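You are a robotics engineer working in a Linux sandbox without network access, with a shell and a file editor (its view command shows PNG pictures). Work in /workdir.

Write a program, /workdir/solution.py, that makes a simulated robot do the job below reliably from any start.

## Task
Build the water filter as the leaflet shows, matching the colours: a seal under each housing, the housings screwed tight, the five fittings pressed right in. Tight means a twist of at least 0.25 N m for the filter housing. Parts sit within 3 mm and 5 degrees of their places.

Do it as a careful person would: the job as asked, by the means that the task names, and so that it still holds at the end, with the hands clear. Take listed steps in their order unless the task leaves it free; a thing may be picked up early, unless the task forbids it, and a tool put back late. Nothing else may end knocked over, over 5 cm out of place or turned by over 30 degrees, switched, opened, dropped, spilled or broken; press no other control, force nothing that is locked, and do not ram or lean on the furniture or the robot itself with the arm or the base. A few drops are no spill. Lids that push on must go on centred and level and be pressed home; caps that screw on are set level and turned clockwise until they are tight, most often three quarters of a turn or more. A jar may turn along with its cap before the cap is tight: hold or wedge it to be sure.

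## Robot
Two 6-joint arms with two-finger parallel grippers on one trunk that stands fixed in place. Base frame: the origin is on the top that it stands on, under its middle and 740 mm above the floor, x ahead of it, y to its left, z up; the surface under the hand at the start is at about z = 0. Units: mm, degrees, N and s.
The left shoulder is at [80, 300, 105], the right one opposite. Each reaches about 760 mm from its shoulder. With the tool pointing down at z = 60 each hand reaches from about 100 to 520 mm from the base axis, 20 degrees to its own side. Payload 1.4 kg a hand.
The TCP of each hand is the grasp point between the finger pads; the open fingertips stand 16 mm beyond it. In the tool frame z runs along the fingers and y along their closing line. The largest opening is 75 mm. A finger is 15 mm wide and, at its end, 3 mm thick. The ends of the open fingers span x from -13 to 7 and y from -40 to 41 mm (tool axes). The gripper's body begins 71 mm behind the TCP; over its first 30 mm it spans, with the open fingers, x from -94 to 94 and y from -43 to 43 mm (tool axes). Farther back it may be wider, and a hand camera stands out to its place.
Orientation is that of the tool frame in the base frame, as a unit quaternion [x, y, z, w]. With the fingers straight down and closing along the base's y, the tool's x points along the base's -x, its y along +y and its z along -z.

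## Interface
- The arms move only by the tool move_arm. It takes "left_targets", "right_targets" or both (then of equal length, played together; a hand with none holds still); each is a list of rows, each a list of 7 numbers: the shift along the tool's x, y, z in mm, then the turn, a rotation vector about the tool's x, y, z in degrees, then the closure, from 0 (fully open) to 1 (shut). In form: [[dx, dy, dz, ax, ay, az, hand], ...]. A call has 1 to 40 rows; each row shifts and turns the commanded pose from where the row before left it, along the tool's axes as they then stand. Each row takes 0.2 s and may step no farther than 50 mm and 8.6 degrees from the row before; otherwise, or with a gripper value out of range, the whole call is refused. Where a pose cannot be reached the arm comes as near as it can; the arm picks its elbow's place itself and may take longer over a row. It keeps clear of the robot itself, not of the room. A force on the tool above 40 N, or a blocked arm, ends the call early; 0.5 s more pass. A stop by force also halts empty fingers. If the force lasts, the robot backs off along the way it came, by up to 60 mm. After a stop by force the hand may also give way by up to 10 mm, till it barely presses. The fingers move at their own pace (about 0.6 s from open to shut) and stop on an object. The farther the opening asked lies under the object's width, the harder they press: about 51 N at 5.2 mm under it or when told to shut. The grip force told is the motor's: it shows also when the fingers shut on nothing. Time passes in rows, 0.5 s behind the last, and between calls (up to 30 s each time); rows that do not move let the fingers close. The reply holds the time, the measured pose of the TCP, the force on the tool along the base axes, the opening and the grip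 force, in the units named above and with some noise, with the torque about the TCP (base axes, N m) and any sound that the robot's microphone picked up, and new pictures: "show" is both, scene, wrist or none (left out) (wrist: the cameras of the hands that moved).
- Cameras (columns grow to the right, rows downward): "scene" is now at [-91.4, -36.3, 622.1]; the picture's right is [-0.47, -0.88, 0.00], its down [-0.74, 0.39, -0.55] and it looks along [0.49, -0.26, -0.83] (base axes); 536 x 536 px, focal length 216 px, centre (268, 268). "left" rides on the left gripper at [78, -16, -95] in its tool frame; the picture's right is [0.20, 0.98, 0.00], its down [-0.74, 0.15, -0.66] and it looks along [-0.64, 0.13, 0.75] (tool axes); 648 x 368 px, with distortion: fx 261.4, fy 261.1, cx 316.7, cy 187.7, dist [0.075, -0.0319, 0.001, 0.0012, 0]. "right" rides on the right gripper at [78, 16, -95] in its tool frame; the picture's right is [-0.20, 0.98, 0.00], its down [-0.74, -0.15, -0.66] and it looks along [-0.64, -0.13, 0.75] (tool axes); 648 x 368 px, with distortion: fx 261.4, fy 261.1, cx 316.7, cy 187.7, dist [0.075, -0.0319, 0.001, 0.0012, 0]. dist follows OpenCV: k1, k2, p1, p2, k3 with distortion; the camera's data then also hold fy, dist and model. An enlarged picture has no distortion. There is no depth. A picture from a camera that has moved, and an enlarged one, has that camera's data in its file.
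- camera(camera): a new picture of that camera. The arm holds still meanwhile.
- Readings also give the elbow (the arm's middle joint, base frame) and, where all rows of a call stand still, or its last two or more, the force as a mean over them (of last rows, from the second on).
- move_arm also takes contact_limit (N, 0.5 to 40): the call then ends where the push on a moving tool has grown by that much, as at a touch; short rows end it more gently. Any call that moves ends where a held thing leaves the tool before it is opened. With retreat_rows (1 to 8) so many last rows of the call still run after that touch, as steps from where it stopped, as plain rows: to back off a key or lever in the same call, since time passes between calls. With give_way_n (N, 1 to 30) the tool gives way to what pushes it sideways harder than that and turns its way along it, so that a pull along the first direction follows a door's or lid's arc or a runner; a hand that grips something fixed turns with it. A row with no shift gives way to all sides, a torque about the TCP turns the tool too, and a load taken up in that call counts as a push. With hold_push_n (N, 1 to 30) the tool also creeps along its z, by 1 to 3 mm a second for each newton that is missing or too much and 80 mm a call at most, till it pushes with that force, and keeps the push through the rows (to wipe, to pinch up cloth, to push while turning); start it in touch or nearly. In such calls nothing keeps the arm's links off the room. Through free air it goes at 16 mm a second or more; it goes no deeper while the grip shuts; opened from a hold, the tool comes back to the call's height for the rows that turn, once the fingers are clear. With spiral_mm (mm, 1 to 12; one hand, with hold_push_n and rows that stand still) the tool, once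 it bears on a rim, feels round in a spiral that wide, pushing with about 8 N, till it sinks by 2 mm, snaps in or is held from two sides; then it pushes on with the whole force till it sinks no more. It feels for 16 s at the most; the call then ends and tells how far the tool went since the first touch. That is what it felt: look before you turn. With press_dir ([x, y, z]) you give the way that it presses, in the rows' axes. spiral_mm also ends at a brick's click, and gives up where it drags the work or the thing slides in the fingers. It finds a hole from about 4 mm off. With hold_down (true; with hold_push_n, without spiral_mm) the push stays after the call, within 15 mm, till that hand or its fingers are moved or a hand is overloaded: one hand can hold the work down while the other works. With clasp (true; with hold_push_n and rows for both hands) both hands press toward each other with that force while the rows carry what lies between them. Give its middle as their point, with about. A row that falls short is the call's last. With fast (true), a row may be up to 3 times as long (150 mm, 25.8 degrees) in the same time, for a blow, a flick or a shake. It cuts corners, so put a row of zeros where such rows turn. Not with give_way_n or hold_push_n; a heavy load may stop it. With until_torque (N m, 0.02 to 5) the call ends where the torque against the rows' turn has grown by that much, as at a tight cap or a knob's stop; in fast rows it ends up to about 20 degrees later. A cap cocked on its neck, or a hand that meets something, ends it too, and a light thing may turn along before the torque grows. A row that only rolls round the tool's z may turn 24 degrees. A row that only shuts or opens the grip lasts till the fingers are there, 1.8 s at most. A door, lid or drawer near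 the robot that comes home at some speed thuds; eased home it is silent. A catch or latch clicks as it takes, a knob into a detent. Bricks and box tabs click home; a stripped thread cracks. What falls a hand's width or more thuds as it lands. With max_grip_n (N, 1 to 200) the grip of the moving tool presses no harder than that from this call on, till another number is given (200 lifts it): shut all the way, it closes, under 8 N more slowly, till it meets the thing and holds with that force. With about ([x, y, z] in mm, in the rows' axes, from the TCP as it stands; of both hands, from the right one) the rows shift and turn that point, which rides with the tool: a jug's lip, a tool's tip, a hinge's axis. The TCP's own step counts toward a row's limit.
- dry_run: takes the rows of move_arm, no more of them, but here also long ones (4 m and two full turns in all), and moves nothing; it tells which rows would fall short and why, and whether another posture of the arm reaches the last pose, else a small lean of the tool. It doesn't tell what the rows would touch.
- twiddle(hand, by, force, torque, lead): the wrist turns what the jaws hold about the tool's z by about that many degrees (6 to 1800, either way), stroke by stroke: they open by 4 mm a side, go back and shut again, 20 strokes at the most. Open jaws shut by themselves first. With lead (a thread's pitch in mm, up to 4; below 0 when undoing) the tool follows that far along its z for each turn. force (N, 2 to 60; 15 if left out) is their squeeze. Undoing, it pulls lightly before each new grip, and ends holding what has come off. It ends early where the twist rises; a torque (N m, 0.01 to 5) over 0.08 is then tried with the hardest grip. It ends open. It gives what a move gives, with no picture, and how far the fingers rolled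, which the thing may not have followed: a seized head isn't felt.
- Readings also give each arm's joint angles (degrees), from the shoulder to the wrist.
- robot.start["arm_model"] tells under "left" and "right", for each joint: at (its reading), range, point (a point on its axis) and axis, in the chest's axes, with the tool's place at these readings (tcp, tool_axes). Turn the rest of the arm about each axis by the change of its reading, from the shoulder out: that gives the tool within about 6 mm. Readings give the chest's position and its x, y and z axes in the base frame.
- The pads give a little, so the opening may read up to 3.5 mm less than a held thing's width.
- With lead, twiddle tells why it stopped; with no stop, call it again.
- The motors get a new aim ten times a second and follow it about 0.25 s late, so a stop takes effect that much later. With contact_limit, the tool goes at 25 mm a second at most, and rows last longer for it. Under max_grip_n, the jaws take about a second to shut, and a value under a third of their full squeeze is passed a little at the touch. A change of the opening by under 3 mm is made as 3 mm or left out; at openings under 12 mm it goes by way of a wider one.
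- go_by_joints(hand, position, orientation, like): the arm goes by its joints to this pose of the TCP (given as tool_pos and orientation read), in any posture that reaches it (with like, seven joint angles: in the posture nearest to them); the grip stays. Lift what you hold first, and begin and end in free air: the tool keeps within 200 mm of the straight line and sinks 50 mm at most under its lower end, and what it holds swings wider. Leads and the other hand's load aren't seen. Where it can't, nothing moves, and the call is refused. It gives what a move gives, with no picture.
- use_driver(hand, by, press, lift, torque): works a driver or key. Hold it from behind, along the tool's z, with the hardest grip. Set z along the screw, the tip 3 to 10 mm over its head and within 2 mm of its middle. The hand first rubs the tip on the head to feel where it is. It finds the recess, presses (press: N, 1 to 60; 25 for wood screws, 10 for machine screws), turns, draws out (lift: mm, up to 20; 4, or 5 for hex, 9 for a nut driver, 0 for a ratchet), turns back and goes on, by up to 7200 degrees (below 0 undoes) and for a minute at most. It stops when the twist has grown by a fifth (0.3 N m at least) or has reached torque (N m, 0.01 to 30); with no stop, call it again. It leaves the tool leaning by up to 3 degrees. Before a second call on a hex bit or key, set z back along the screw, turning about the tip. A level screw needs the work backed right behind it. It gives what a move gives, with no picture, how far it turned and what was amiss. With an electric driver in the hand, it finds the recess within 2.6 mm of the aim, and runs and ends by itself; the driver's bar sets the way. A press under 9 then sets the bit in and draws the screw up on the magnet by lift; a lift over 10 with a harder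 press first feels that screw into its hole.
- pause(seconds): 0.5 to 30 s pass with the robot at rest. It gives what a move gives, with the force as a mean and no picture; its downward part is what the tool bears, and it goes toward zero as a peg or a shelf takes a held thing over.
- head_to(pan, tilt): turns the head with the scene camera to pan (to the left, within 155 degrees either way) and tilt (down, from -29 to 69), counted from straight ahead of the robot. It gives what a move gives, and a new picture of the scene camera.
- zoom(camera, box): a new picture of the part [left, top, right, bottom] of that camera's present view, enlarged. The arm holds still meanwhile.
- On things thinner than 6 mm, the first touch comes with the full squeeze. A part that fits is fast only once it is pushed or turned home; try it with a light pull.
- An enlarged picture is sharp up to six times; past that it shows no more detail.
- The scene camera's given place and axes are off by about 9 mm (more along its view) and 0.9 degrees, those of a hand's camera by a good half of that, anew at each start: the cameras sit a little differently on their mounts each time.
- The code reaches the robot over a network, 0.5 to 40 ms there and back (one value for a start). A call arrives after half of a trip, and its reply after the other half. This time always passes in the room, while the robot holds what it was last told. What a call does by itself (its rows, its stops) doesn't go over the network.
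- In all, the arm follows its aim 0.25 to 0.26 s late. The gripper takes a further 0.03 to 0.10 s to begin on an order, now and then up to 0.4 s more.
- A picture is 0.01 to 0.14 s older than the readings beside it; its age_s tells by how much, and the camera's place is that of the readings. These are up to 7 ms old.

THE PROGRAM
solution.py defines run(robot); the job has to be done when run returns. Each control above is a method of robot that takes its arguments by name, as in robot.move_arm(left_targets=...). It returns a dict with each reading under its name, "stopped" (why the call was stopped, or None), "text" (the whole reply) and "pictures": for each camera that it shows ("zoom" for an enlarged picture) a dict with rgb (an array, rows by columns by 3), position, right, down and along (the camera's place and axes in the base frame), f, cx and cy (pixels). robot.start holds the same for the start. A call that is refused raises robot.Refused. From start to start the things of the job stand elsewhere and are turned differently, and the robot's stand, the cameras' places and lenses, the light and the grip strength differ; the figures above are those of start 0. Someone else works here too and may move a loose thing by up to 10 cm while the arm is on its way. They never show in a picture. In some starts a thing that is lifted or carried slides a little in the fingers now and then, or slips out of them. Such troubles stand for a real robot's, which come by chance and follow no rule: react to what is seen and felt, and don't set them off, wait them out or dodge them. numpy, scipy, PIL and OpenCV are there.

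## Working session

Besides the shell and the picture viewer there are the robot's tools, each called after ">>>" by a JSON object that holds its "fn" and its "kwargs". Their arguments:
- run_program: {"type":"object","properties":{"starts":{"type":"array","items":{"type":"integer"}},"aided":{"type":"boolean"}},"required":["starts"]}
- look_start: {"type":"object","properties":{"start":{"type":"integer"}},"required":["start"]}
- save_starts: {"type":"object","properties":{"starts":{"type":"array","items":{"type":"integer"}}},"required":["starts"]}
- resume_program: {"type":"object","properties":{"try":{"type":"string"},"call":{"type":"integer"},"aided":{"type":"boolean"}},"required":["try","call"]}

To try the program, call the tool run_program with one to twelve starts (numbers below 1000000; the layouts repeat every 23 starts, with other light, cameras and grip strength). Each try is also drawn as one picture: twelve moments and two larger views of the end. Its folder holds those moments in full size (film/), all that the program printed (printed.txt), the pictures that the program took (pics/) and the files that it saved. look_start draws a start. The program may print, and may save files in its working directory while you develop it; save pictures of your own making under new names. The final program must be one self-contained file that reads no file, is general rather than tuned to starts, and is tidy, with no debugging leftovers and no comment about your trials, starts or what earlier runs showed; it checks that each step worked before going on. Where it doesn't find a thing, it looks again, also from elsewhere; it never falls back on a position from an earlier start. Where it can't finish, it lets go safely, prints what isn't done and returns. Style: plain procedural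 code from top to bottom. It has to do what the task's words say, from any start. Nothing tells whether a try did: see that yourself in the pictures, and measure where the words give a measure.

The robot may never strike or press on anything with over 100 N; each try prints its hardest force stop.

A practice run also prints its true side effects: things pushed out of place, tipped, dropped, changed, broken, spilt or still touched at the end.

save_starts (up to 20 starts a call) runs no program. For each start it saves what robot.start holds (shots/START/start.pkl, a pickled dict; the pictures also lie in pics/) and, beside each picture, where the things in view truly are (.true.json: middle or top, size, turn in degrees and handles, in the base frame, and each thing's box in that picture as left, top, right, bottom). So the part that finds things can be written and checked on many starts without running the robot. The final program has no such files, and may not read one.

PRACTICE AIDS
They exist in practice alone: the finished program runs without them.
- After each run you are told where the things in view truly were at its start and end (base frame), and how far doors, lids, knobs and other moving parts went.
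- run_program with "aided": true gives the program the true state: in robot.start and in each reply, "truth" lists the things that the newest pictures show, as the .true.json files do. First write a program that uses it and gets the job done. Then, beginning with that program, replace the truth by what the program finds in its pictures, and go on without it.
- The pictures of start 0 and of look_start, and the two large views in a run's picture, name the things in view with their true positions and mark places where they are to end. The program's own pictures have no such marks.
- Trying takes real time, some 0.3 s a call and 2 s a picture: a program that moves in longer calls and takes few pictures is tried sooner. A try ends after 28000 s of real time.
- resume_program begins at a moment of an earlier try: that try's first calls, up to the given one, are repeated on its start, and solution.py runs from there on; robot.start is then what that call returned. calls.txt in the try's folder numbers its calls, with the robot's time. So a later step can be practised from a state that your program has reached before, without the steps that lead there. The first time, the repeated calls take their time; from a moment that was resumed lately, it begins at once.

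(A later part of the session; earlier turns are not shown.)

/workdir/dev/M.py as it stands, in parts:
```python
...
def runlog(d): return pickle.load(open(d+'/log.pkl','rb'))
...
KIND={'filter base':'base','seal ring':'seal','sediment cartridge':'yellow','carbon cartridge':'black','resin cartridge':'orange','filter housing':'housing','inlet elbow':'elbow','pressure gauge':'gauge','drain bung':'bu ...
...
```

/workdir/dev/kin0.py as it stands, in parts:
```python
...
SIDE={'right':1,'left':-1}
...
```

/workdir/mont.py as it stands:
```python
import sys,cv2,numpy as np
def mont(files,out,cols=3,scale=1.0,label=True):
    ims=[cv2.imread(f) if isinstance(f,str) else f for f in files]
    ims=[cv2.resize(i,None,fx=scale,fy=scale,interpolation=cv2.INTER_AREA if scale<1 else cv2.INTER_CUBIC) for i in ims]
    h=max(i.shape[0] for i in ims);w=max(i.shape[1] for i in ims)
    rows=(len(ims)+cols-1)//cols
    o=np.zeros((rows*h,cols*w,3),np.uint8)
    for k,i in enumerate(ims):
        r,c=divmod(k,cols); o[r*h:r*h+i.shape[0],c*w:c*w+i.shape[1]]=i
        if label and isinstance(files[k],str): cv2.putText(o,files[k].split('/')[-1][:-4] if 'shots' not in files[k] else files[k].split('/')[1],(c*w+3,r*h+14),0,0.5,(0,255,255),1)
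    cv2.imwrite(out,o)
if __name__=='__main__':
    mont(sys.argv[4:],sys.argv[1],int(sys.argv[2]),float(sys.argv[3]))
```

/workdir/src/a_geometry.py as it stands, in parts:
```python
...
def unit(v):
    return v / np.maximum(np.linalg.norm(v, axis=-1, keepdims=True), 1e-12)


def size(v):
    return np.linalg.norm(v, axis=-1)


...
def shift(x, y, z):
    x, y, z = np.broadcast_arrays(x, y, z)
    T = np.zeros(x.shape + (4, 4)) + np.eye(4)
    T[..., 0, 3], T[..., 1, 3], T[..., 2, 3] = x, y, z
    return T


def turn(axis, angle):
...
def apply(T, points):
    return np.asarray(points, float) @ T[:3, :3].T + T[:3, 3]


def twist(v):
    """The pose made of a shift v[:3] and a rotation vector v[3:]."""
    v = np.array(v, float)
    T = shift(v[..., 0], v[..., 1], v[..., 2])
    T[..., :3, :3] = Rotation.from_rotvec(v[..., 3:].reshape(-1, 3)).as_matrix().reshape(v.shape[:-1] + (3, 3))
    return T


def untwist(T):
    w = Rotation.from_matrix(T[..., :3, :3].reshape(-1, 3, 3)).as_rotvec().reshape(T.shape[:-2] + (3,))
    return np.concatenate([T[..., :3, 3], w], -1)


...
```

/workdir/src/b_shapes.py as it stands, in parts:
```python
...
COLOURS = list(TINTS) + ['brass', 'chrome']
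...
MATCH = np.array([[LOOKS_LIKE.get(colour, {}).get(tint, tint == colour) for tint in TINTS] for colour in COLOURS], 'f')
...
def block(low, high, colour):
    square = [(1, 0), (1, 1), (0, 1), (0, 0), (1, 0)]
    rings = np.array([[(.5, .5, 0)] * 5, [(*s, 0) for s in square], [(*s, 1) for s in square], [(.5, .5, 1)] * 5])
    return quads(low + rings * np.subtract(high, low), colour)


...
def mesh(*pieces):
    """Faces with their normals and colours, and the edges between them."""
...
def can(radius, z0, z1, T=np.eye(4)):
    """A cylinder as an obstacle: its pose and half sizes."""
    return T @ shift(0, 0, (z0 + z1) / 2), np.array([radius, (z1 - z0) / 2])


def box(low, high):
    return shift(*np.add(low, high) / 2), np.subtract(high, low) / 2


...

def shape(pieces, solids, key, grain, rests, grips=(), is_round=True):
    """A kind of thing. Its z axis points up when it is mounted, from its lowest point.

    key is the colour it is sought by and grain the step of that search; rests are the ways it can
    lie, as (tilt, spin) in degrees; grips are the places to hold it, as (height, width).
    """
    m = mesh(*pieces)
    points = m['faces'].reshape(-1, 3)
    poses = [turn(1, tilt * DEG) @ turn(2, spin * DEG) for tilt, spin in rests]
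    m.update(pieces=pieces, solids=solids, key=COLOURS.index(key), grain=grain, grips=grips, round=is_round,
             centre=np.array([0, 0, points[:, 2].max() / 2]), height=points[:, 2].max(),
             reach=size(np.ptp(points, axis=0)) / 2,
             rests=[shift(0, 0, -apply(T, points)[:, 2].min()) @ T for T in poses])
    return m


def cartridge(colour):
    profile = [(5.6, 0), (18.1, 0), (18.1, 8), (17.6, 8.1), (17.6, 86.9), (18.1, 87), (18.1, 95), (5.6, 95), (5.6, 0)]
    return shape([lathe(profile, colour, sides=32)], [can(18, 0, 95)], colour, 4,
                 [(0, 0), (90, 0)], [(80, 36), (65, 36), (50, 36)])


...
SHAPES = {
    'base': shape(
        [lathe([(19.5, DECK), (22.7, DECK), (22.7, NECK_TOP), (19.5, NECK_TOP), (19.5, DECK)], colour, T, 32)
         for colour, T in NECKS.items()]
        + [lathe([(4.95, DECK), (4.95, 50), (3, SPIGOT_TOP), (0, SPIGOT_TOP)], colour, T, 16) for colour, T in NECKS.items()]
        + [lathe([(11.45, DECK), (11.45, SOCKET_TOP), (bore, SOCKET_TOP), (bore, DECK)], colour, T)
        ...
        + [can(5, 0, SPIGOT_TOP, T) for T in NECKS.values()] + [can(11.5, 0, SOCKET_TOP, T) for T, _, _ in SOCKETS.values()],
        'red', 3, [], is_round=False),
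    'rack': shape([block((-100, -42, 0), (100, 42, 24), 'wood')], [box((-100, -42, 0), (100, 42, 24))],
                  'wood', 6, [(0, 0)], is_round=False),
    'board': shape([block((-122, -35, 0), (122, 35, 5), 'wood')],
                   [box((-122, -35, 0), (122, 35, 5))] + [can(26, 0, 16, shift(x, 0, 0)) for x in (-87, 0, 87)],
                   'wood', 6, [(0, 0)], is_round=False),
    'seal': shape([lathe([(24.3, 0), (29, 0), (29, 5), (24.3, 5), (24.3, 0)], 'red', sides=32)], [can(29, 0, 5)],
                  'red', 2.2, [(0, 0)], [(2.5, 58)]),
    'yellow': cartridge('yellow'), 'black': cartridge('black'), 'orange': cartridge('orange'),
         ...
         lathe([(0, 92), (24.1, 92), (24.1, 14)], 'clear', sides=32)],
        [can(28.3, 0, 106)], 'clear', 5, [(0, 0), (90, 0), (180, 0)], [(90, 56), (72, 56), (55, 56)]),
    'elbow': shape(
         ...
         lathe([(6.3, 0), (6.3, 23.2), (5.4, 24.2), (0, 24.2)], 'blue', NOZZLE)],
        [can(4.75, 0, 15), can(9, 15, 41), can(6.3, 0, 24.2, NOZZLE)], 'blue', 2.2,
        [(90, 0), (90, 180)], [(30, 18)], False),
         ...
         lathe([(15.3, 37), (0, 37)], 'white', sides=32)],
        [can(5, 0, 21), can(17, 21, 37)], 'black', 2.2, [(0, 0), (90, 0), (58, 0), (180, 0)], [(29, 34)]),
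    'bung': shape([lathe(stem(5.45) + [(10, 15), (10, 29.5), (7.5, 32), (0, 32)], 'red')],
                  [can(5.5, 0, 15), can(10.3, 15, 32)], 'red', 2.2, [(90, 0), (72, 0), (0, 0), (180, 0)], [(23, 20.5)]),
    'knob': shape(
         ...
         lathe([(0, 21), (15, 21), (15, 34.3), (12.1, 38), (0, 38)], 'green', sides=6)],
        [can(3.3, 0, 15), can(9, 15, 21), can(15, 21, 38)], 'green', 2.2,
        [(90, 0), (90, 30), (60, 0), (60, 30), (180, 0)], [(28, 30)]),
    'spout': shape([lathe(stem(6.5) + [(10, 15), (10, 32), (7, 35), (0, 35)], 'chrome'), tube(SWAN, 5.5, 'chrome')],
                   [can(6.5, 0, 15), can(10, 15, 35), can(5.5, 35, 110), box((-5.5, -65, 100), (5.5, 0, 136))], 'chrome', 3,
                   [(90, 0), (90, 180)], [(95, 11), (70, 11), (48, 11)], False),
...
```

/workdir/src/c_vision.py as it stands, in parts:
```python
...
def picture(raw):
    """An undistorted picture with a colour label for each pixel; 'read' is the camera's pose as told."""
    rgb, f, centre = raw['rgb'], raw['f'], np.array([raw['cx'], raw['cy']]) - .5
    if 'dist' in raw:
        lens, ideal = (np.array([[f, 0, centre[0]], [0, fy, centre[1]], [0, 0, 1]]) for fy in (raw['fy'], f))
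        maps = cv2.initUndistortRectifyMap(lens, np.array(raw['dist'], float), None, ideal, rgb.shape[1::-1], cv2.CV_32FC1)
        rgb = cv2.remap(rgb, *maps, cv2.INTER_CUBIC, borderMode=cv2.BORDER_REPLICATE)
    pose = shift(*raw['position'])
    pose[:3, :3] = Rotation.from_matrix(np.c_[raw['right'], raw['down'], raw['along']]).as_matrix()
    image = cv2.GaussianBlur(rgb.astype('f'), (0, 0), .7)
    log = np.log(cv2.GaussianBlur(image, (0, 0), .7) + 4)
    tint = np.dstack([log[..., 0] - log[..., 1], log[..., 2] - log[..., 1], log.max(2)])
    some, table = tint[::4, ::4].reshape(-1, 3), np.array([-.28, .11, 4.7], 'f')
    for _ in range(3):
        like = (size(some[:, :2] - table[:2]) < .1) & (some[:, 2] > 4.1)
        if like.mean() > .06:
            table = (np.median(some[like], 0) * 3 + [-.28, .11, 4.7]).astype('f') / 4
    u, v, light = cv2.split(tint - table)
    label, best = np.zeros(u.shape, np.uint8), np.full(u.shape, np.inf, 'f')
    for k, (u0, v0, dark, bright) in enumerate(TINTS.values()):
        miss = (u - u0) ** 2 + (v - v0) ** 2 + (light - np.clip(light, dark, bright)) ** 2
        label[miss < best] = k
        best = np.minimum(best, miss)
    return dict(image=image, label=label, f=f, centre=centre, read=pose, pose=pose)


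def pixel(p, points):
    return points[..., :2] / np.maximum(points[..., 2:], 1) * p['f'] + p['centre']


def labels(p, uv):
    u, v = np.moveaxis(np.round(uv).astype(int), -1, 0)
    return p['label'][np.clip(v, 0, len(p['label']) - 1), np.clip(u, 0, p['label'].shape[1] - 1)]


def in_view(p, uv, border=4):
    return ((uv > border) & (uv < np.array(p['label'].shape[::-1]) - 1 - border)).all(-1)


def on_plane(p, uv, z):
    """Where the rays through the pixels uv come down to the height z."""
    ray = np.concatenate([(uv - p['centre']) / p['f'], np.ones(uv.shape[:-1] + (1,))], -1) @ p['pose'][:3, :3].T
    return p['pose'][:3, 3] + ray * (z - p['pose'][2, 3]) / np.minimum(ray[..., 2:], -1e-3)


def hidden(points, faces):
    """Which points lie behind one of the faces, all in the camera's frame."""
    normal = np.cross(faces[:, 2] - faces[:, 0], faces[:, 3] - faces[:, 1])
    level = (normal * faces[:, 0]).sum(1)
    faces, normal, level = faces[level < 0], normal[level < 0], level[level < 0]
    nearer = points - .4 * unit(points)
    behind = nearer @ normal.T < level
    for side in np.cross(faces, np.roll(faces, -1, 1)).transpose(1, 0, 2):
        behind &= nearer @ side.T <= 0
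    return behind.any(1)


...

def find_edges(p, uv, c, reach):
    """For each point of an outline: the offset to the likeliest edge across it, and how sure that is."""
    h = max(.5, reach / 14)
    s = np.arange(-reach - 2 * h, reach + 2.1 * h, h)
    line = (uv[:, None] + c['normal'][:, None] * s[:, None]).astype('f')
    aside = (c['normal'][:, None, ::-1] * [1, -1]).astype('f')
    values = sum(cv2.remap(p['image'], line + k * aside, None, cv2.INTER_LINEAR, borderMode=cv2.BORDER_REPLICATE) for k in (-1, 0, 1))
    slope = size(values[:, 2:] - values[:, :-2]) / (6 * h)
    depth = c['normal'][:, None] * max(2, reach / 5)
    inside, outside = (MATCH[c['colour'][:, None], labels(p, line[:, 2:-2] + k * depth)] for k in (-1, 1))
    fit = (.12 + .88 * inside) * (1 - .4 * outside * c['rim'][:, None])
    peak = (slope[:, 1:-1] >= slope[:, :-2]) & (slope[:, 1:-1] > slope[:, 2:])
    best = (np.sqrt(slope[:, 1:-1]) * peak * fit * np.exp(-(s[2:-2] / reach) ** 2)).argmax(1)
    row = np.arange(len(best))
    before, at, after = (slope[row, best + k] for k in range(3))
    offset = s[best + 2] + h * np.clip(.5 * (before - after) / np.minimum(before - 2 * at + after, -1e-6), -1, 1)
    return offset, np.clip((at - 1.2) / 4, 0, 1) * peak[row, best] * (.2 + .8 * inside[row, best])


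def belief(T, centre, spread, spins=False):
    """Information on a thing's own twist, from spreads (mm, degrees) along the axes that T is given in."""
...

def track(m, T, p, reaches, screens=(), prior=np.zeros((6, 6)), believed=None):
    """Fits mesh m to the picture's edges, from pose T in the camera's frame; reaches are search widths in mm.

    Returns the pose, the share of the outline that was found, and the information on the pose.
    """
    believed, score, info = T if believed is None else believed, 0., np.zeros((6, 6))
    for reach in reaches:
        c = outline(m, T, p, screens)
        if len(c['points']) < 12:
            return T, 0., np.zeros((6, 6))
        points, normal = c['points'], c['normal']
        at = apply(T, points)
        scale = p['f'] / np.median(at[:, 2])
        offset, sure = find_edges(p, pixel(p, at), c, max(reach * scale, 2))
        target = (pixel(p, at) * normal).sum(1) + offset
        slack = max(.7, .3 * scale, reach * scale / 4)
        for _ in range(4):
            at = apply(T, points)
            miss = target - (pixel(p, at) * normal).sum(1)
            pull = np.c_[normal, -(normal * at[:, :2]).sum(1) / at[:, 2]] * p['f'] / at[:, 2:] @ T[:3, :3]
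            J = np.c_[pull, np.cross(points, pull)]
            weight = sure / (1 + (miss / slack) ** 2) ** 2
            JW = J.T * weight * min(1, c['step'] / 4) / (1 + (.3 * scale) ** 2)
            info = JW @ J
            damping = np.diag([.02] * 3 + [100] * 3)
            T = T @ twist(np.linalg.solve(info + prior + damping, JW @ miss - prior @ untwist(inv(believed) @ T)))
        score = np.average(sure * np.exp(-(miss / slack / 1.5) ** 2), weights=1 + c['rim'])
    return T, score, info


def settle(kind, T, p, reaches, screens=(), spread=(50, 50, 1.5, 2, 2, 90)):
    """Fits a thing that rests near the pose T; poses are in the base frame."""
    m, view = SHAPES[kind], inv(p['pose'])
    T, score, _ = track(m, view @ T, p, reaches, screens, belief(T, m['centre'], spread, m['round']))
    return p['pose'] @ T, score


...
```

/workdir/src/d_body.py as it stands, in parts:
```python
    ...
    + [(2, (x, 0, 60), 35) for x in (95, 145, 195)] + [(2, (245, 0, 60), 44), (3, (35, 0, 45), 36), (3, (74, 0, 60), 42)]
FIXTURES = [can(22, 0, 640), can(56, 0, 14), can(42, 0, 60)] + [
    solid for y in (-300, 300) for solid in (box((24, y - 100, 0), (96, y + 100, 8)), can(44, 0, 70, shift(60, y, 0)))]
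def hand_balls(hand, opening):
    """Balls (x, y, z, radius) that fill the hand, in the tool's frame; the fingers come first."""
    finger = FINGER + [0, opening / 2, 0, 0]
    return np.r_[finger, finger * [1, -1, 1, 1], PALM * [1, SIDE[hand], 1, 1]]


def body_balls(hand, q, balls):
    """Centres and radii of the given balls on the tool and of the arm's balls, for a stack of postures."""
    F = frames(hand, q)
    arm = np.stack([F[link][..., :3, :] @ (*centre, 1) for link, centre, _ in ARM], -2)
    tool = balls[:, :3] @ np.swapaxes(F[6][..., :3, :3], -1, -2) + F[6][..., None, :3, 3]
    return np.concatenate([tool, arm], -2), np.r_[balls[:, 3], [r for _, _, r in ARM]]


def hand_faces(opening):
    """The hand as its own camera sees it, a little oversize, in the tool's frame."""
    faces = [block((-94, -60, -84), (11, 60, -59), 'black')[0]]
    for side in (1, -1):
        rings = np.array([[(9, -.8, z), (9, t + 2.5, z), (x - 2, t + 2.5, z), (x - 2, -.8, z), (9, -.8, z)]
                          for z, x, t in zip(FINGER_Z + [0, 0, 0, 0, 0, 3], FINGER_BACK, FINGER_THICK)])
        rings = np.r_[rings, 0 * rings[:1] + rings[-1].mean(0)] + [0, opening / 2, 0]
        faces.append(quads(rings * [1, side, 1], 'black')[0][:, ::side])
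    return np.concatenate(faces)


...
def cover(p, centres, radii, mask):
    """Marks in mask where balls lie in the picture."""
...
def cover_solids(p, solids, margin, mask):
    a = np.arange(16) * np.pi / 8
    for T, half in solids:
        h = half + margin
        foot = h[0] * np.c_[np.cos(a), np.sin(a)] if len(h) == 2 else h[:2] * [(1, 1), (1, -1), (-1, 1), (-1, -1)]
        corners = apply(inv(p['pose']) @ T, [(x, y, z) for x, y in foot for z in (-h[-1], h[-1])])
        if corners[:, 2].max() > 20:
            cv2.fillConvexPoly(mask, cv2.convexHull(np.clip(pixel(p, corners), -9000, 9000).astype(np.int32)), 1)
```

View /tmp/a.png

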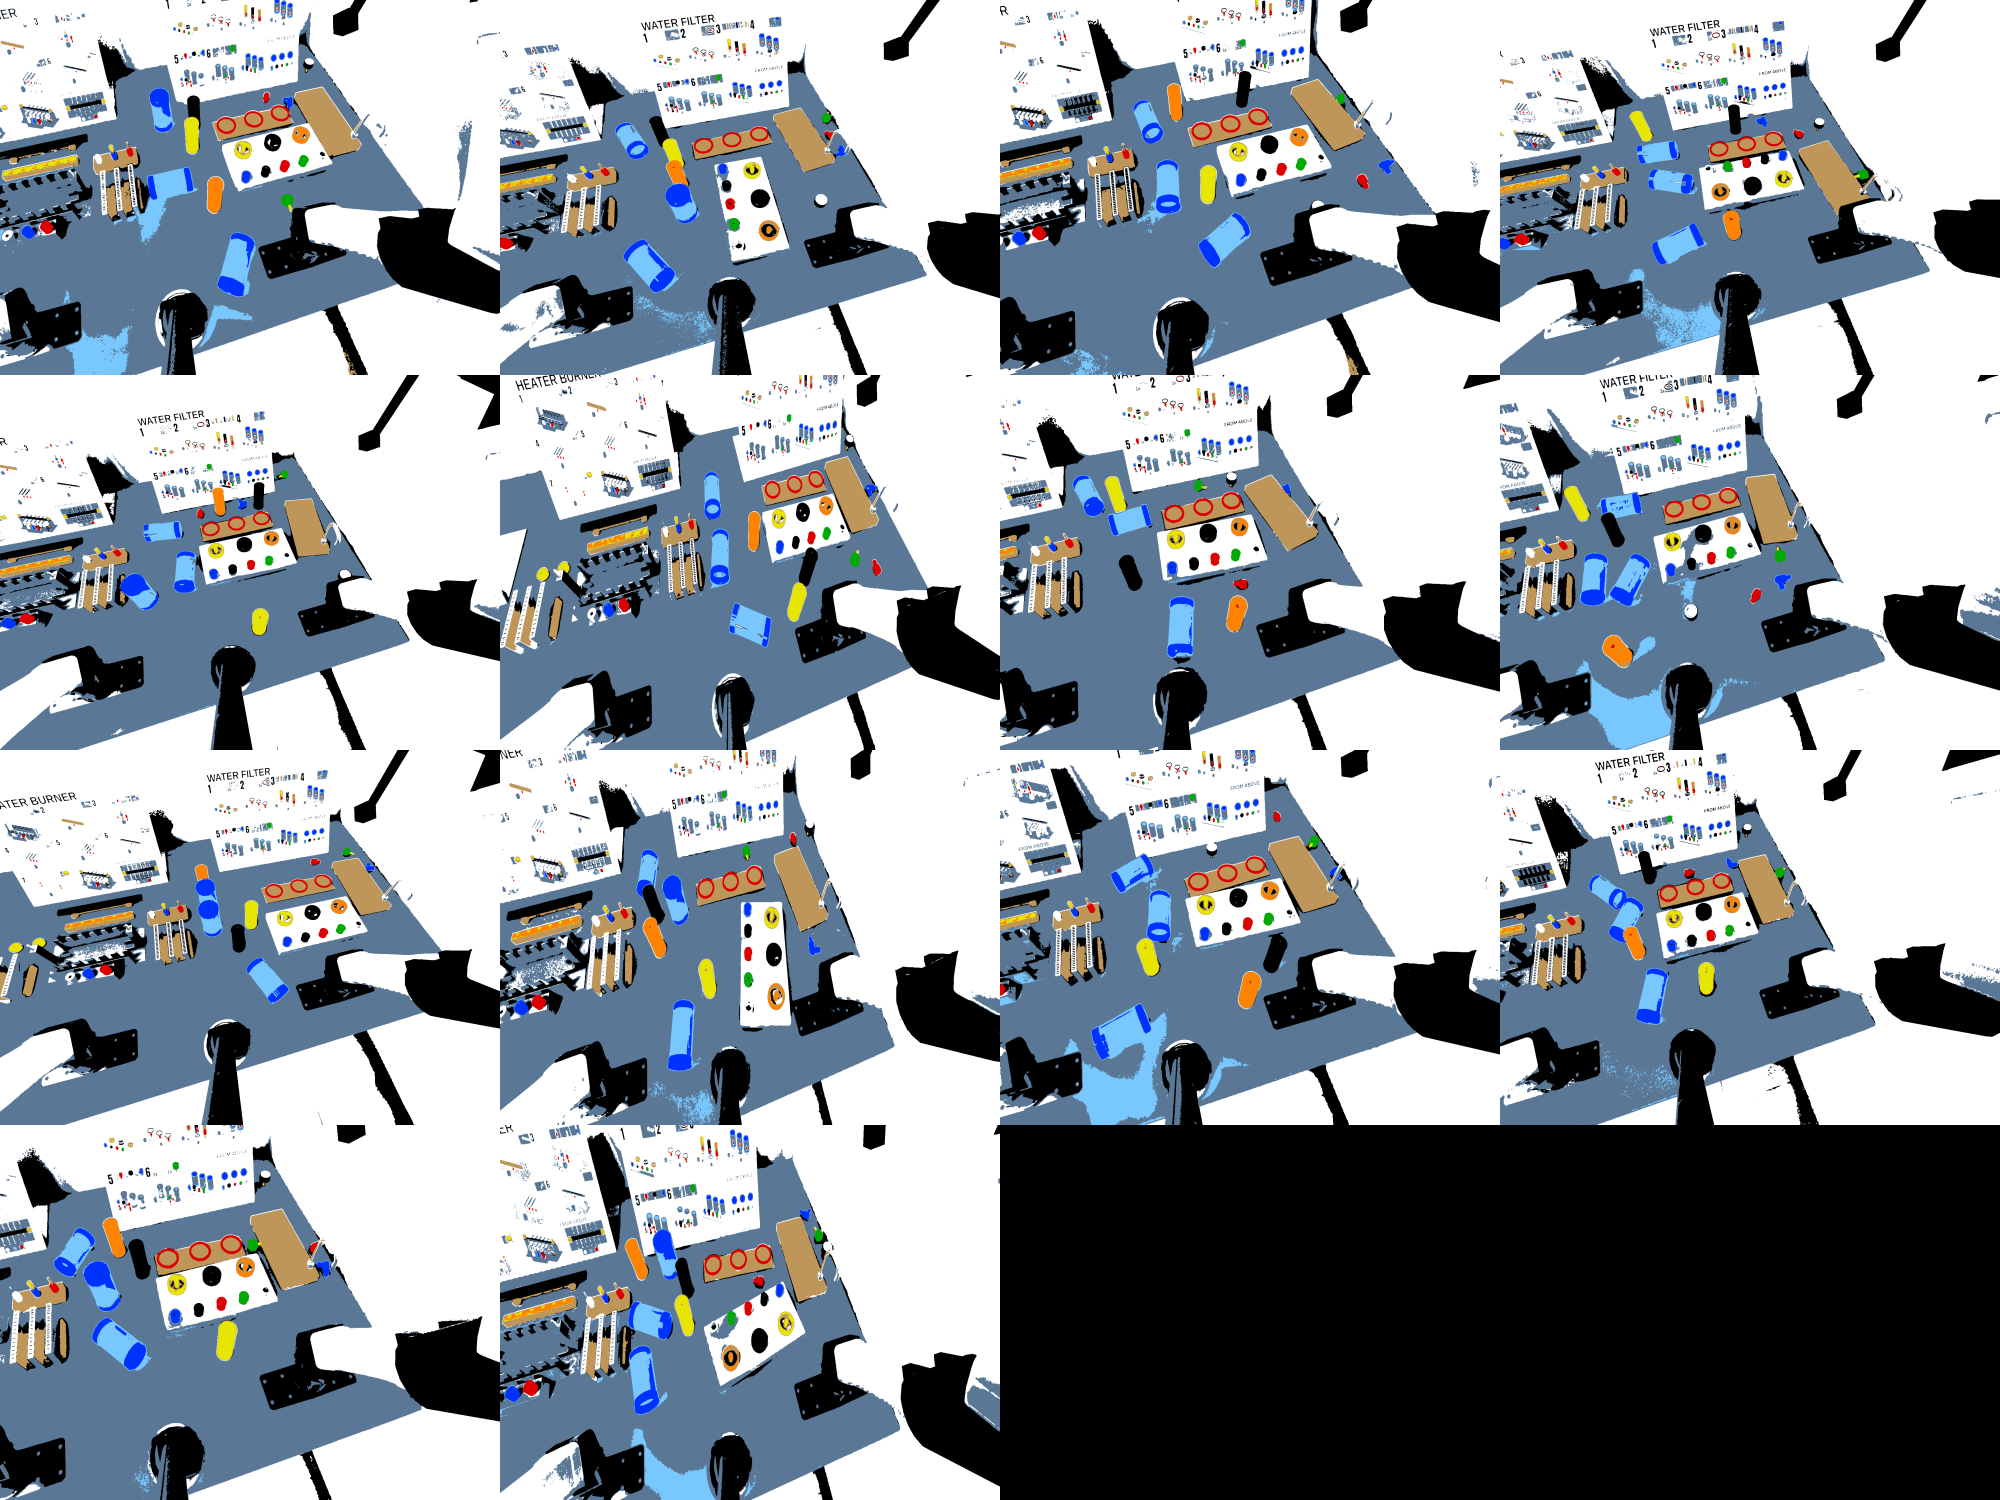

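```bash
cd /workdir; cat > /tmp/v.py <<'E'
exec(open('dev/M.py').read())
d='runs/006_start1';L=runlog(d);A=[];B=[];Ts=[];Cs=[]
for l in L[1:]:
    for h,p in l[2].get('pictures',{}).items():
        if h!='right':continue
        T=shift(*l[2][h+'_tool_pos']);T[:3,:3]=Rotation.from_quat(l[2][h+'_orientation']).as_matrix()
        C=shift(*p['position']);C[:3,:3]=Rotation.from_matrix(np.c_[p['right'],p['down'],p['along']]).as_matrix()
        A.append(np.c_[T[:3,:3],np.eye(3)]);B.append(C[:3,3]-T[:3,3]);Ts.append(T);Cs.append(C)
x=np.linalg.lstsq(np.vstack(A),np.hstack(B),rcond=None)[0];print(x,(np.vstack(A)@x-np.hstack(B)).std())
from scipy.optimize import least_squares
f=lambda x:np.concatenate([untwist(inv(twist(x[:6])@T@twist(x[6:]))@C)*[1,1,1,300,300,300] for T,C in zip(Ts,Cs)])
s=least_squares(f,np.r_[np.zeros(6),78,16,-95,-.51,-.63,1.69]);print(s.x[:3],s.x[3:6]/DEG,s.x[6:],s.fun.reshape(-1,6).std(0))
print({k:v for k,v in L[1][2].items() if k!='text'})
E
timeout 100 python /tmp/v.py
```

```text
[ 77.87  16.16 -94.88  -0.4    1.07   0.44] 0.1673730463808467
[-0.59  1.51  0.83] [ 0.05  0.06 -0.04] [ 77.92  16.08 -94.88  -0.51  -0.63   1.69] [0.19 0.2  0.18 0.27 0.26 0.24]
{'stopped': None, '3.15 times; it has an f, cx and cy of its own': '', 'pictures': {'zoom': {'position': array([-86.4, -17.1, 620. ]), 'right': array([-0.23, -0.97,  0.  ]), 'down': array([-0.83,  0.19, -0.53]), 'along': array([ 0.51, -0.12, -0.85]), 'f': 799.2, 'cx': 387.8, 'cy': 640.0, 'age_s': 0.048}}}
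```

```bash
cd /workdir; python - <<'E'
s=open('src/c_vision.py').read()
a=s.index('def hidden(');b=s.index('def find_edges')
s=s[:a]+'''def screen(p, faces):
    """Those of the faces, given in the camera's frame, that can hide something: their planes and boxes."""
    normal = np.cross(faces[:, 2] - faces[:, 0], faces[:, 3] - faces[:, 1])
    level = (normal * faces[:, 0]).sum(1)
    front = (level < 0) & (faces[..., 2].max(1) > 1)
    faces, uv = faces[front], pixel(p, faces[front])
    sides = np.cross(faces, np.roll(faces, -1, 1))
    return np.concatenate([normal[front, None], sides], 1), level[front], uv.min(1), uv.max(1)


def hidden(p, points, screens):
    """Which points, given in the camera's frame, lie behind one of the screens."""
    behind, uv, nearer = np.zeros(len(points), bool), pixel(p, points), points - .4 * unit(points)
    for planes, level, low, high in screens:
        near = (low < uv.max(0, initial=0)).all(1) & (high > uv.min(0, initial=9999)).all(1)
        if near.any():
            reach = (planes[near].reshape(-1, 3) @ nearer.T).reshape(near.sum(), 5, -1)
            behind |= ((reach[:, 0] < level[near, None]) & (reach[:, 1:].max(1) <= 0)).any(0)
    return behind


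def outline(m, T, p, count=220):
    """Points on the visible edges of mesh m at pose T in the camera's frame, with their outward normals."""
    facing = ((inv(T)[:3, 3] - m['faces'][:, 0]) * m['normal']).sum(1) > 0
    one, other = facing[m['one']], facing[m['other']]
    edge = np.nonzero((one != other) | (one & m['crease']))[0]
    a, b = apply(T, m['start'][edge]), apply(T, m['end'][edge])
    along = pixel(p, b) - pixel(p, a)
    ends = np.r_[0, np.cumsum(size(along) * (a[:, 2] > 15) * (b[:, 2] > 15) * in_view(p, pixel(p, (a + b) / 2), -300))]
    step = np.clip(ends[-1] / count, 2.5, 9 if count > 100 else 99)
    marks = np.arange(step / 2, ends[-1], step)
    k = np.searchsorted(ends, marks) - 1
    edge, points = edge[k], a[k] + ((marks - ends[k]) / (ends[k + 1] - ends[k]))[:, None] * (b - a)[k]
    normal = unit(along[k])[:, ::-1] * [-1, 1] * np.where(one[edge], 1, -1)[:, None]
    own = ~hidden(p, points, [screen(p, apply(T, m['faces'][facing]))])
    seen = own & in_view(p, pixel(p, points)) & ~hidden(p, points, p['screens'] if count > 100 else [])
    edge = edge[seen]
    return dict(points=apply(inv(T), points[seen]), normal=normal[seen], rim=(one != other)[edge], step=step,
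                colour=m['colour'][np.where(one, m['one'], m['other'])[edge]], share=seen.sum() / max(own.sum(), 1))


'''+s[b:]
s=s.replace("return dict(image=image, label=label, f=f, centre=centre, read=pose, pose=pose)","return dict(image=image, label=label, f=f, centre=centre, pose=pose, screens=[], known=np.zeros_like(label))")
s=s.replace('''    """An undistorted picture with a colour label for each pixel; 'read' is the camera's pose as told."""''','''    """An undistorted picture with a colour label for each pixel; 'known' marks what has been accounted for."""''')
s=s.replace("def track(m, T, p, reaches, screens=(), prior","def track(m, T, p, reaches, prior").replace("c = outline(m, T, p, screens)\n        if len","c = outline(m, T, p)\n        if len")
s=s.replace("    return T, score, info\n","    return T, score * min(1, .4 + 1.2 * c['share']), info\n")
a=s.index('def settle(')
s=s[:a]+'''def settle(kind, T, p, reaches, spread=(50, 50, 1.5, 2, 2, 90)):
    """Fits a thing that rests near the pose T; poses are in the base frame."""
    m, view = SHAPES[kind], inv(p['pose'])
    T, score, _ = track(m, view @ T, p, reaches, belief(T, m['centre'], spread, m['round']))
    return score, p['pose'] @ T


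def patches(m, p, near, within):
    """Groups of pixels where a thing's anchor may be, going by its colour."""
    mask = (MATCH[m['key']] == 1).astype(np.uint8)[p['label']] > p['known']
    mask = cv2.morphologyEx(mask.astype(np.uint8), cv2.MORPH_OPEN, np.ones((3, 3), np.uint8))
    _, groups, stats, middles = cv2.connectedComponentsWithStats(mask)
    spots = on_plane(p, middles, m['anchor'][2] / 2)
    scales = p['f'] / np.maximum(apply(inv(p['pose']), spots)[:, 2], 30)
    for k in np.nonzero(stats[1:, 4] > m['least'] * scales[1:] ** 2)[0] + 1:
        v, u = np.nonzero(groups[stats[k, 1]:, stats[k, 0]:][:stats[k, 3], :stats[k, 2]] == k)
        area = np.zeros(stats[k, 3:1:-1], np.uint8)
        cv2.fillConvexPoly(area, cv2.convexHull(np.c_[u, v].astype(np.int32)), 1)
        step = max(1, int(m['grain'] * scales[k] * .8))
        uv = np.argwhere(area[::step, ::step])[:, ::-1] * step + stats[k, :2]
        uv = uv[size(on_plane(p, uv, m['anchor'][2] / 2)[:, :2] - near[:2]) < within + m['anchor'][2] / 2]
        for piece in np.array_split(uv, 1 + len(uv) // 800)[:4]:
            if len(piece):
                yield piece


def detect(kind, p, near, within, floors=(0,), tries=8, loose=1):
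    """Likely poses of a thing in a picture, with their scores, the best first."""
    m, view, guesses = SHAPES[kind], inv(p['pose']), []
    for uv in patches(m, p, near, within):
        for rest in [shift(0, 0, floor) @ rest for floor in floors for rest in m['rests']]:
            steps = 1 if m['round'] and abs(rest[2, 2]) > .99 else int(np.clip(m['reach'] * 3 / m['grain'], 18, 72))
            spots = on_plane(p, uv, apply(rest, m['anchor'])[2])
            middle = spots.mean(0)
            moves = ((spots - middle) @ view[:3, :3].T)[:, None]
            for yaw in np.arange(steps) * 2 * np.pi / steps:
                T = turn(2, yaw) @ rest
                T = shift(*middle - apply(T, m['anchor'])) @ T
                c = outline(m, view @ T, p, 70)
                if c['rim'].sum() > 10:
                    at = (apply(view @ T, c['points']) + moves).astype('f')
                    edge, depth = pixel(p, at), c['normal'] * m['grain'] * .7 * p['f'] / at[0, 0, 2]
                    inside, outside = (MATCH[c['colour'], labels(p, edge + k * depth)] for k in (-1, 1))
                    fit = np.maximum(inside * (1 - .7 * outside * c['rim']), .4 * labels(p, edge - depth, 'known')).mean(1)
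                    guesses.append((fit.max(), shift(*spots[fit.argmax()] - middle) @ T))
    found, tried = [], []
    for fit, T in sorted(guesses, key=lambda g: -g[0]):
        if fit < .25 or len(tried) >= tries:
            break
        close = [S for S in tried if size(apply(S, m['centre']) - apply(T, m['centre'])) < m['reach'] * .6]
        if len(close) < 4 and all(size(untwist(inv(S) @ T)[3:]) > 25 * DEG for S in close):
            tried.append(T)
            found.append(settle(kind, T, p, m['grain'] * np.array([2.2, 1.5, 1, .6, .3]),
                                (50, 50, 2 * loose, 2 * loose, 2 * loose, 90)))
    return sorted(found, key=lambda g: -g[0])
'''
s=s.replace('''def labels(p, uv):
    u, v = np.moveaxis(np.round(uv).astype(int), -1, 0)
    return p['label'][np.clip(v, 0, len(p['label']) - 1), np.clip(u, 0, p['label'].shape[1] - 1)]''','''def labels(p, uv, layer='label'):
    flat = uv.reshape(len(uv), -1, 2).astype('f')
    return cv2.remap(p[layer], flat, None, cv2.INTER_NEAREST).reshape(uv.shape[:-1])''')
open('src/c_vision.py','w').write(s)

s=open('src/b_shapes.py').read()
a=s.index('def shape(');b=s.index('def cartridge')
s=s[:a]+'''def shape(pieces, solids, key, anchor, least, grain, rests, grips=(), is_round=True):
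    """A kind of thing. Its z axis points up when it is mounted, from its lowest point.

    It is sought as a patch of the colour key, of at least that area, round its anchor, in steps of grain.
    rests are the ways it can lie, as (tilt, spin) in degrees; grips are the places to hold it, as (height, width).
    """
    m = mesh(*pieces)
    points = m['faces'].reshape(-1, 3)
    poses = [turn(1, tilt * DEG) @ turn(2, spin * DEG) for tilt, spin in rests]
    m.update(solids=solids, key=COLOURS.index(key), anchor=np.array(anchor, float), least=least, grain=grain,
             grips=grips, round=is_round, centre=np.array([0, 0, points[:, 2].max() / 2]), height=points[:, 2].max(),
             reach=size(np.ptp(points, axis=0)) / 2,
             rests=[shift(0, 0, -apply(T, points)[:, 2].min()) @ T for T in poses])
    return m


'''+s[b:]
s=s.replace("[can(18, 0, 95)], colour, 4,","[can(18, 0, 95)], colour, (0, 0, 60), 600, 5,")
s=s.replace("'red', 3, [], is_round=False)","'red', (0, -45.45, 42), 150, 3.5, [], is_round=False)")
s=s.replace("""shape([block((-100, -42, 0), (100, 42, 24), 'wood')], [box((-100, -42, 0), (100, 42, 24))],
                  'wood', 6, [(0, 0)]""","""shape([block((-113, -47.5, 0), (113, 47.5, 20), 'wood')], [box((-113, -47.5, 0), (113, 47.5, 20))],
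                  'wood', (0, 0, 20), 7000, 11, [(0, 0)]""")
s=s.replace("""[block((-122, -35, 0), (122, 35, 5), 'wood')],
                   [box((-122, -35, 0), (122, 35, 5))] + [can(26, 0, 16, shift(x, 0, 0)) for x in (-87, 0, 87)],
                   'wood', 6,""","""[block((-120, -33, 0), (120, 33, 5), 'wood')],
                   [box((-120, -33, 0), (120, 33, 5))] + [can(26, 0, 16, shift(x, 0, 0)) for x in (-87, 0, 87)],
                   'wood', (0, 0, 5), 3000, 11,""")
s=s.replace("'red', 2.2, [(0, 0)], [(2.5, 58)]","'red', (0, 0, 5), 150, 2.2, [(0, 0)], [(2.5, 58)]")
s=s.replace("[can(28.3, 0, 106)], 'clear', 5,","[can(28.3, 0, 106)], 'blue', (0, 0, 99), 350, 6,")
s=s.replace("NOZZLE)], 'blue', 2.2,","NOZZLE)], 'blue', (0, 0, 29), 120, 2.5,")
s=s.replace("can(17, 21, 37)], 'black', 2.2,","can(17, 21, 37)], 'black', (0, 0, 27), 100, 2.5,")
s=s.replace("can(10.3, 15, 32)], 'red', 2.2,","can(10.3, 15, 32)], 'red', (0, 0, 22), 100, 2.5,")
s=s.replace("can(15, 21, 38)], 'green', 2.2,","can(15, 21, 38)], 'green', (0, 0, 29), 150, 3,")
s=s.replace("'chrome', 3,","'chrome', (0, 0, 25), 100, 3,")
open('src/b_shapes.py','w').write(s)

s=open('src/d_body.py').read()
s=s.replace("FIXTURES = [can(22, 0, 640),","FIXTURES = [can(22, 0, 330), can(22, 330, 560), can(22, 560, 640),")
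s=s.replace("block((-94, -60, -84), (11, 60, -59), 'black')","block((-94, -50, -84), (11, 50, -61), 'black')")
s=s.replace("if corners[:, 2].max() > 20:","if corners[:, 2].min() > 20:")
open('src/d_body.py','w').write(s)
E
cat > /tmp/t2.py <<'E'
exec(open('dev/M.py').read())
cv2.setNumThreads(1)
S=pickle.load(open('/tmp/surv.pkl','rb'))
def account(p,kind,T):
    m=SHAPES[kind];f=apply(inv(p['pose'])@T,m['faces']);p['screens'].append(screen(p,f))
    for uv in pixel(p,f): cv2.fillConvexPoly(p['known'],np.round(uv).astype(np.int32),1)
for d,raw,tr in S[int(sys.argv[1])::2]:
    t0=time.time();p=picture(raw);o=d[-12:]+' '
    r=np.zeros_like(p['known'])
    for h in SIDE: cover(p,*body_balls(h,PARK,hand_balls(h,75)),r)
    cover_solids(p,FIXTURES,6,r)
    p['known']=r*np.isin(p['label'],(1,2)).astype(np.uint8)
    f=detect('base',p,np.array([280,-200]),400,loose=3);sc,T=f[0]
    B=shift(*T[:2,3],0)@turn(2,np.arctan2(T[1,0],T[0,0]));p['pose']=B@inv(T)@p['pose']
    tb=[t for t in tr if t['name']=='filter base'][0];D=shift(*tb['centre'][:2],0)@turn(2,tb['yaw']*DEG)@inv(B)
    if abs(D[1,0])>.3 or D[0,0]<0: print('BASE YAW',D)
    o+=f'base {sc:.2f} {time.time()-t0:.1f}s |';account(p,'base',B)
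    for kind in ['rack','board','seal','yellow','orange','black','housing','knob','bung','elbow','gauge']:
        t0=time.time();n=3 if kind in('seal','housing') else 1
        f=detect(kind,p,B[:3,3],500,floors=(16,) if kind=='seal' else (0,),tries=6+5*n);m=SHAPES[kind];acc=[]
        for sc,T in f:
            c=apply(T,m['centre'])
            if all(size(c-apply(U,m['centre']))>min(40,m['reach']) for _,U in acc): acc.append((sc,T))
        o+=f' {kind[:4]}'
        for i,(sc,T) in enumerate(acc[:n+1]):
            c=apply(D@T,m['centre']);e=[size(c-t['centre']) for t in tr if KIND.get(t['name'])==kind]
            o+=(' ' if i<n else ' ~')+f'{sc:.2f}'+(f'/{min(e):.0f}' if e else '')
            if i<n and sc>.4: account(p,kind,T)
        o+=f' [{time.time()-t0:.1f}]'
    print(o,flush=True)
E
export OMP_NUM_THREADS=1; (timeout 400 python /tmp/t2.py 0 > /tmp/o0 2>&1 & timeout 400 python /tmp/t2.py 1 > /tmp/o1 2>&1; wait); cat /tmp/o0 /tmp/o1
```

```text
s/008_start0 base 0.81 1.0s | rack 0.74 ~0.43 [0.1] boar 0.81 ~0.56 [0.1] seal 0.10/22 0.09/19 0.08/22 [0.0] yell 0.77/2 ~0.46/43 [0.1] oran 0.60/2 ~0.18/69 [0.1] blac 0.80/1 ~0.50/46 [0.3] hous 0.86/1 0.80/2 0.75/1 ~0.35/42 [0.4] knob 0.85/1 ~0.39/595 [0.2] bung 0.82/1 ~0.35/459 [0.3] elbo 0.71/7 ~0.30/222 [0.5] gaug 0.59/1 ~0.31/351 [1.4]
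s/008_start2 base 0.85 0.9s | rack 0.65 ~0.31 [0.1] boar 0.82 ~0.19 [0.2] seal 0.11/16 0.09/23 0.08/22 [0.0] yell 0.78/1 ~0.20/60 [0.1] oran 0.79/1 ~0.45/50 [0.1] blac 0.85/2 ~0.47/614 [0.3] hous 0.86/1 0.77/0 0.67/4 ~0.21/99 [0.3] knob 0.73/2 ~0.32/390 [0.3] bung 0.90/1 ~0.32/621 [0.3] elbo 0.83/8 ~0.31/487 [0.5] gaug 0.38/199 ~0.21/414 [2.0]
s/009_start1 base 0.78 1.2s | rack 0.83 ~0.30 [0.1] boar 0.80 ~0.35 [0.2] seal 0.07/98 0.07/25 0.07/18 ~0.05/20 [0.1] yell 0.77/1 ~0.21/45 [0.1] oran 0.78/2 ~0.45/42 [0.2] blac 0.85/3 ~0.45/49 [0.5] hous 0.69/1 0.67/1 0.64/1 ~0.15/56 [0.4] knob 0.62/11 ~0.36/295 [0.3] bung 0.79/1 ~0.35/291 [0.3] elbo 0.77/8 ~0.31/28 [0.5] gaug 0.23/313 ~0.20/617 [2.7]
/009_start12 base 0.83 0.8s | rack 0.74 ~0.24 [0.1] boar 0.78 ~0.64 [0.2] seal 0.09/18 0.08/22 0.08/313 ~0.07/24 [0.0] yell 0.72/1 ~0.53/49 [0.1] oran 0.74/2 ~0.26/44 [0.1] blac 0.50/466 ~0.37/314 [0.3] hous 0.76/1 0.74/1 0.72/1 ~0.44/42 [0.3] knob 0.84/0 ~0.41/251 [0.2] bung 0.86/2 ~0.34/471 [0.3] elbo 0.75/7 ~0.24/250 [0.5] gaug 0.61/1 ~0.32/199 [2.0]
/009_start17 base 0.82 1.2s | rack 0.70 ~0.36 [0.1] boar 0.80 ~0.68 [0.2] seal 0.08/19 0.07/18 0.07/24 [0.0] yell 0.81/1 ~0.20/43 [0.1] oran 0.44/1 ~0.18/97 [0.1] blac 0.64/2 ~0.34/351 [0.3] hous 0.71/1 0.71/1 0.35/5 ~0.24/105 [0.3] knob 0.74/4 ~0.35/327 [0.3] bung 0.97/1 ~0.32/509 [0.3] elbo 0.71/7 ~0.42/606 [0.6] gaug 0.34 ~0.18 [1.4]
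/009_start20 base 0.83 0.9s | rack 0.66 ~0.37 [0.1] boar 0.70 ~0.63 [0.1] seal 0.11/16 0.09/21 0.08/20 [0.0] yell 0.75/4 ~0.22/47 [0.1] oran 0.71/3 ~0.23/42 [0.1] blac 0.68/3 ~0.46/260 [0.2] hous 0.88/4 0.83/3 0.80/3 ~0.19/84 [0.3] knob 0.67/2 ~0.40/436 [0.3] bung 0.85/3 ~0.38/644 [0.3] elbo 0.46/5 ~0.28/372 [0.5] gaug 0.45/160 ~0.30/520 [1.8]
s/009_start3 base 0.81 0.8s | rack 0.72 ~0.37 [0.1] boar 0.61 ~0.39 [0.2] seal 0.09/21 0.08/21 0.08/334 ~0.08/24 [0.0] yell 0.78/1 ~0.30/42 [0.1] oran 0.72/2 ~0.42/42 [0.1] blac 0.50/555 ~0.36/314 [0.2] hous 0.83/1 0.79/1 0.75/2 ~0.25/54 [0.4] knob 0.53/9 ~0.41/395 [0.2] bung 0.36/692 ~0.34/634 [0.3] elbo 0.71/7 ~0.26/418 [0.5] gaug 0.58/2 ~0.33/368 [1.5]
/008_start13 base 0.78 1.3s | rack 0.77 ~0.40 [0.1] boar 0.75 ~0.62 [0.2] seal 0.07/22 0.07/20 0.07/23 [0.0] yell 0.60/2 ~0.32/45 [0.1] oran 0.32/66 ~0.26/23 [0.1] blac 0.41/574 ~0.33/849 [0.4] hous 0.87/1 0.80/1 0.77/2 ~0.26/43 [0.4] knob 0.82/1 [0.2] bung 0.61/2 ~0.36/675 [0.3] elbo 0.69/9 ~0.26/365 [0.5] gaug 0.45/375 ~0.28/206 [2.2]
s/008_start4 base 0.77 1.1s | rack 0.61 ~0.31 [0.2] boar 0.73 ~0.35 [0.2] seal 0.09/17 0.08/20 0.08/19 ~0.07/331 [0.1] yell 0.78/2 ~0.46/53 [0.1] oran 0.65/1 ~0.22/49 [0.1] blac 0.82/1 ~0.44/42 [0.4] hous 0.86/2 0.77/1 0.71/2 ~0.30/91 [0.4] knob 0.78/2 ~0.36/614 [0.3] bung 0.91/1 ~0.36/571 [0.3] elbo 0.63/7 ~0.25/191 [0.5] gaug 0.65/2 ~0.30/242 [3.2]
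/009_start10 base 0.86 1.0s | rack 0.68 ~0.32 [0.1] boar 0.83 ~0.65 [0.2] seal 0.11/18 0.10/20 0.09/24 [0.0] yell 0.78/1 ~0.30/42 [0.1] oran 0.76/1 ~0.22/45 [0.1] blac 0.68/3 ~0.48/294 [0.2] hous 0.79/0 0.78/0 0.67/4 ~0.29/87 [0.3] knob 0.80/1 ~0.39/530 [0.3] bung 0.93/1 ~0.39/622 [0.3] elbo 0.78/8 ~0.29/280 [0.5] gaug 0.59/2 ~0.38/339 [1.4]
/009_start14 base 0.77 1.0s | rack 0.72 ~0.28 [0.1] boar 0.78 ~0.60 [0.1] seal 0.08/21 0.08/17 0.06/21 [0.0] yell 0.77/2 ~0.52/43 [0.1] oran 0.73/2 ~0.15/52 [0.1] blac 0.50/594 ~0.37/454 [0.3] hous 0.85/1 0.81/1 0.64/3 ~0.20/48 [0.4] knob 0.87/0 ~0.35/542 [0.2] bung 0.66/1 ~0.38/551 [0.3] elbo 0.90/6 ~0.29/518 [0.5] gaug 0.31/208 ~0.21/310 [1.9]
/009_start19 base 0.77 0.8s | rack 0.78 ~0.33 [0.2] boar 0.77 ~0.27 [0.2] seal 0.08/18 0.07/22 0.07/21 [0.0] yell 0.70/2 ~0.27/42 [0.1] oran 0.72/3 ~0.29/44 [0.1] blac 0.45/611 ~0.18/216 [0.3] hous 0.77/2 0.74/3 0.62/4 ~0.23/63 [0.4] knob 0.73/3 [0.1] bung 0.82/3 ~0.35/636 [0.3] elbo 0.86/8 ~0.24/473 [0.4] gaug 0.29/406 ~0.19/850 [1.8]
/009_start22 base 0.81 0.9s | rack 0.79 ~0.39 [0.1] boar 0.81 ~0.23 [0.2] seal 0.14/28 0.09/22 0.09/24 [0.0] yell 0.75/2 ~0.16/70 [0.1] oran 0.78/1 ~0.22/49 [0.1] blac 0.43/593 ~0.39/654 [0.4] hous 0.86/0 0.85/1 0.78/2 ~0.21/63 [0.3] knob 0.59/18 ~0.44/464 [0.3] bung 0.95/1 ~0.41/335 [0.3] elbo 0.82/8 ~0.25/184 [0.6] gaug 0.62/1 ~0.50/556 [3.3]
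s/009_start8 base 0.76 1.0s | rack 0.73 ~0.30 [0.2] boar 0.73 ~0.26 [0.2] seal 0.06/18 0.06/24 0.05/21 [0.0] yell 0.73/1 ~0.17/55 [0.1] oran 0.74/2 ~0.40/47 [0.1] blac 0.26/760 ~0.13/319 [0.3] hous 0.87/1 0.77/1 0.62/1 ~0.22/40 [0.4] knob 0.83/1 ~0.33/500 [0.3] bung 0.92/1 ~0.37/448 [0.3] elbo 0.72/6 ~0.20/381 [0.4] gaug 0.35/323 ~0.24/250 [2.2]
```

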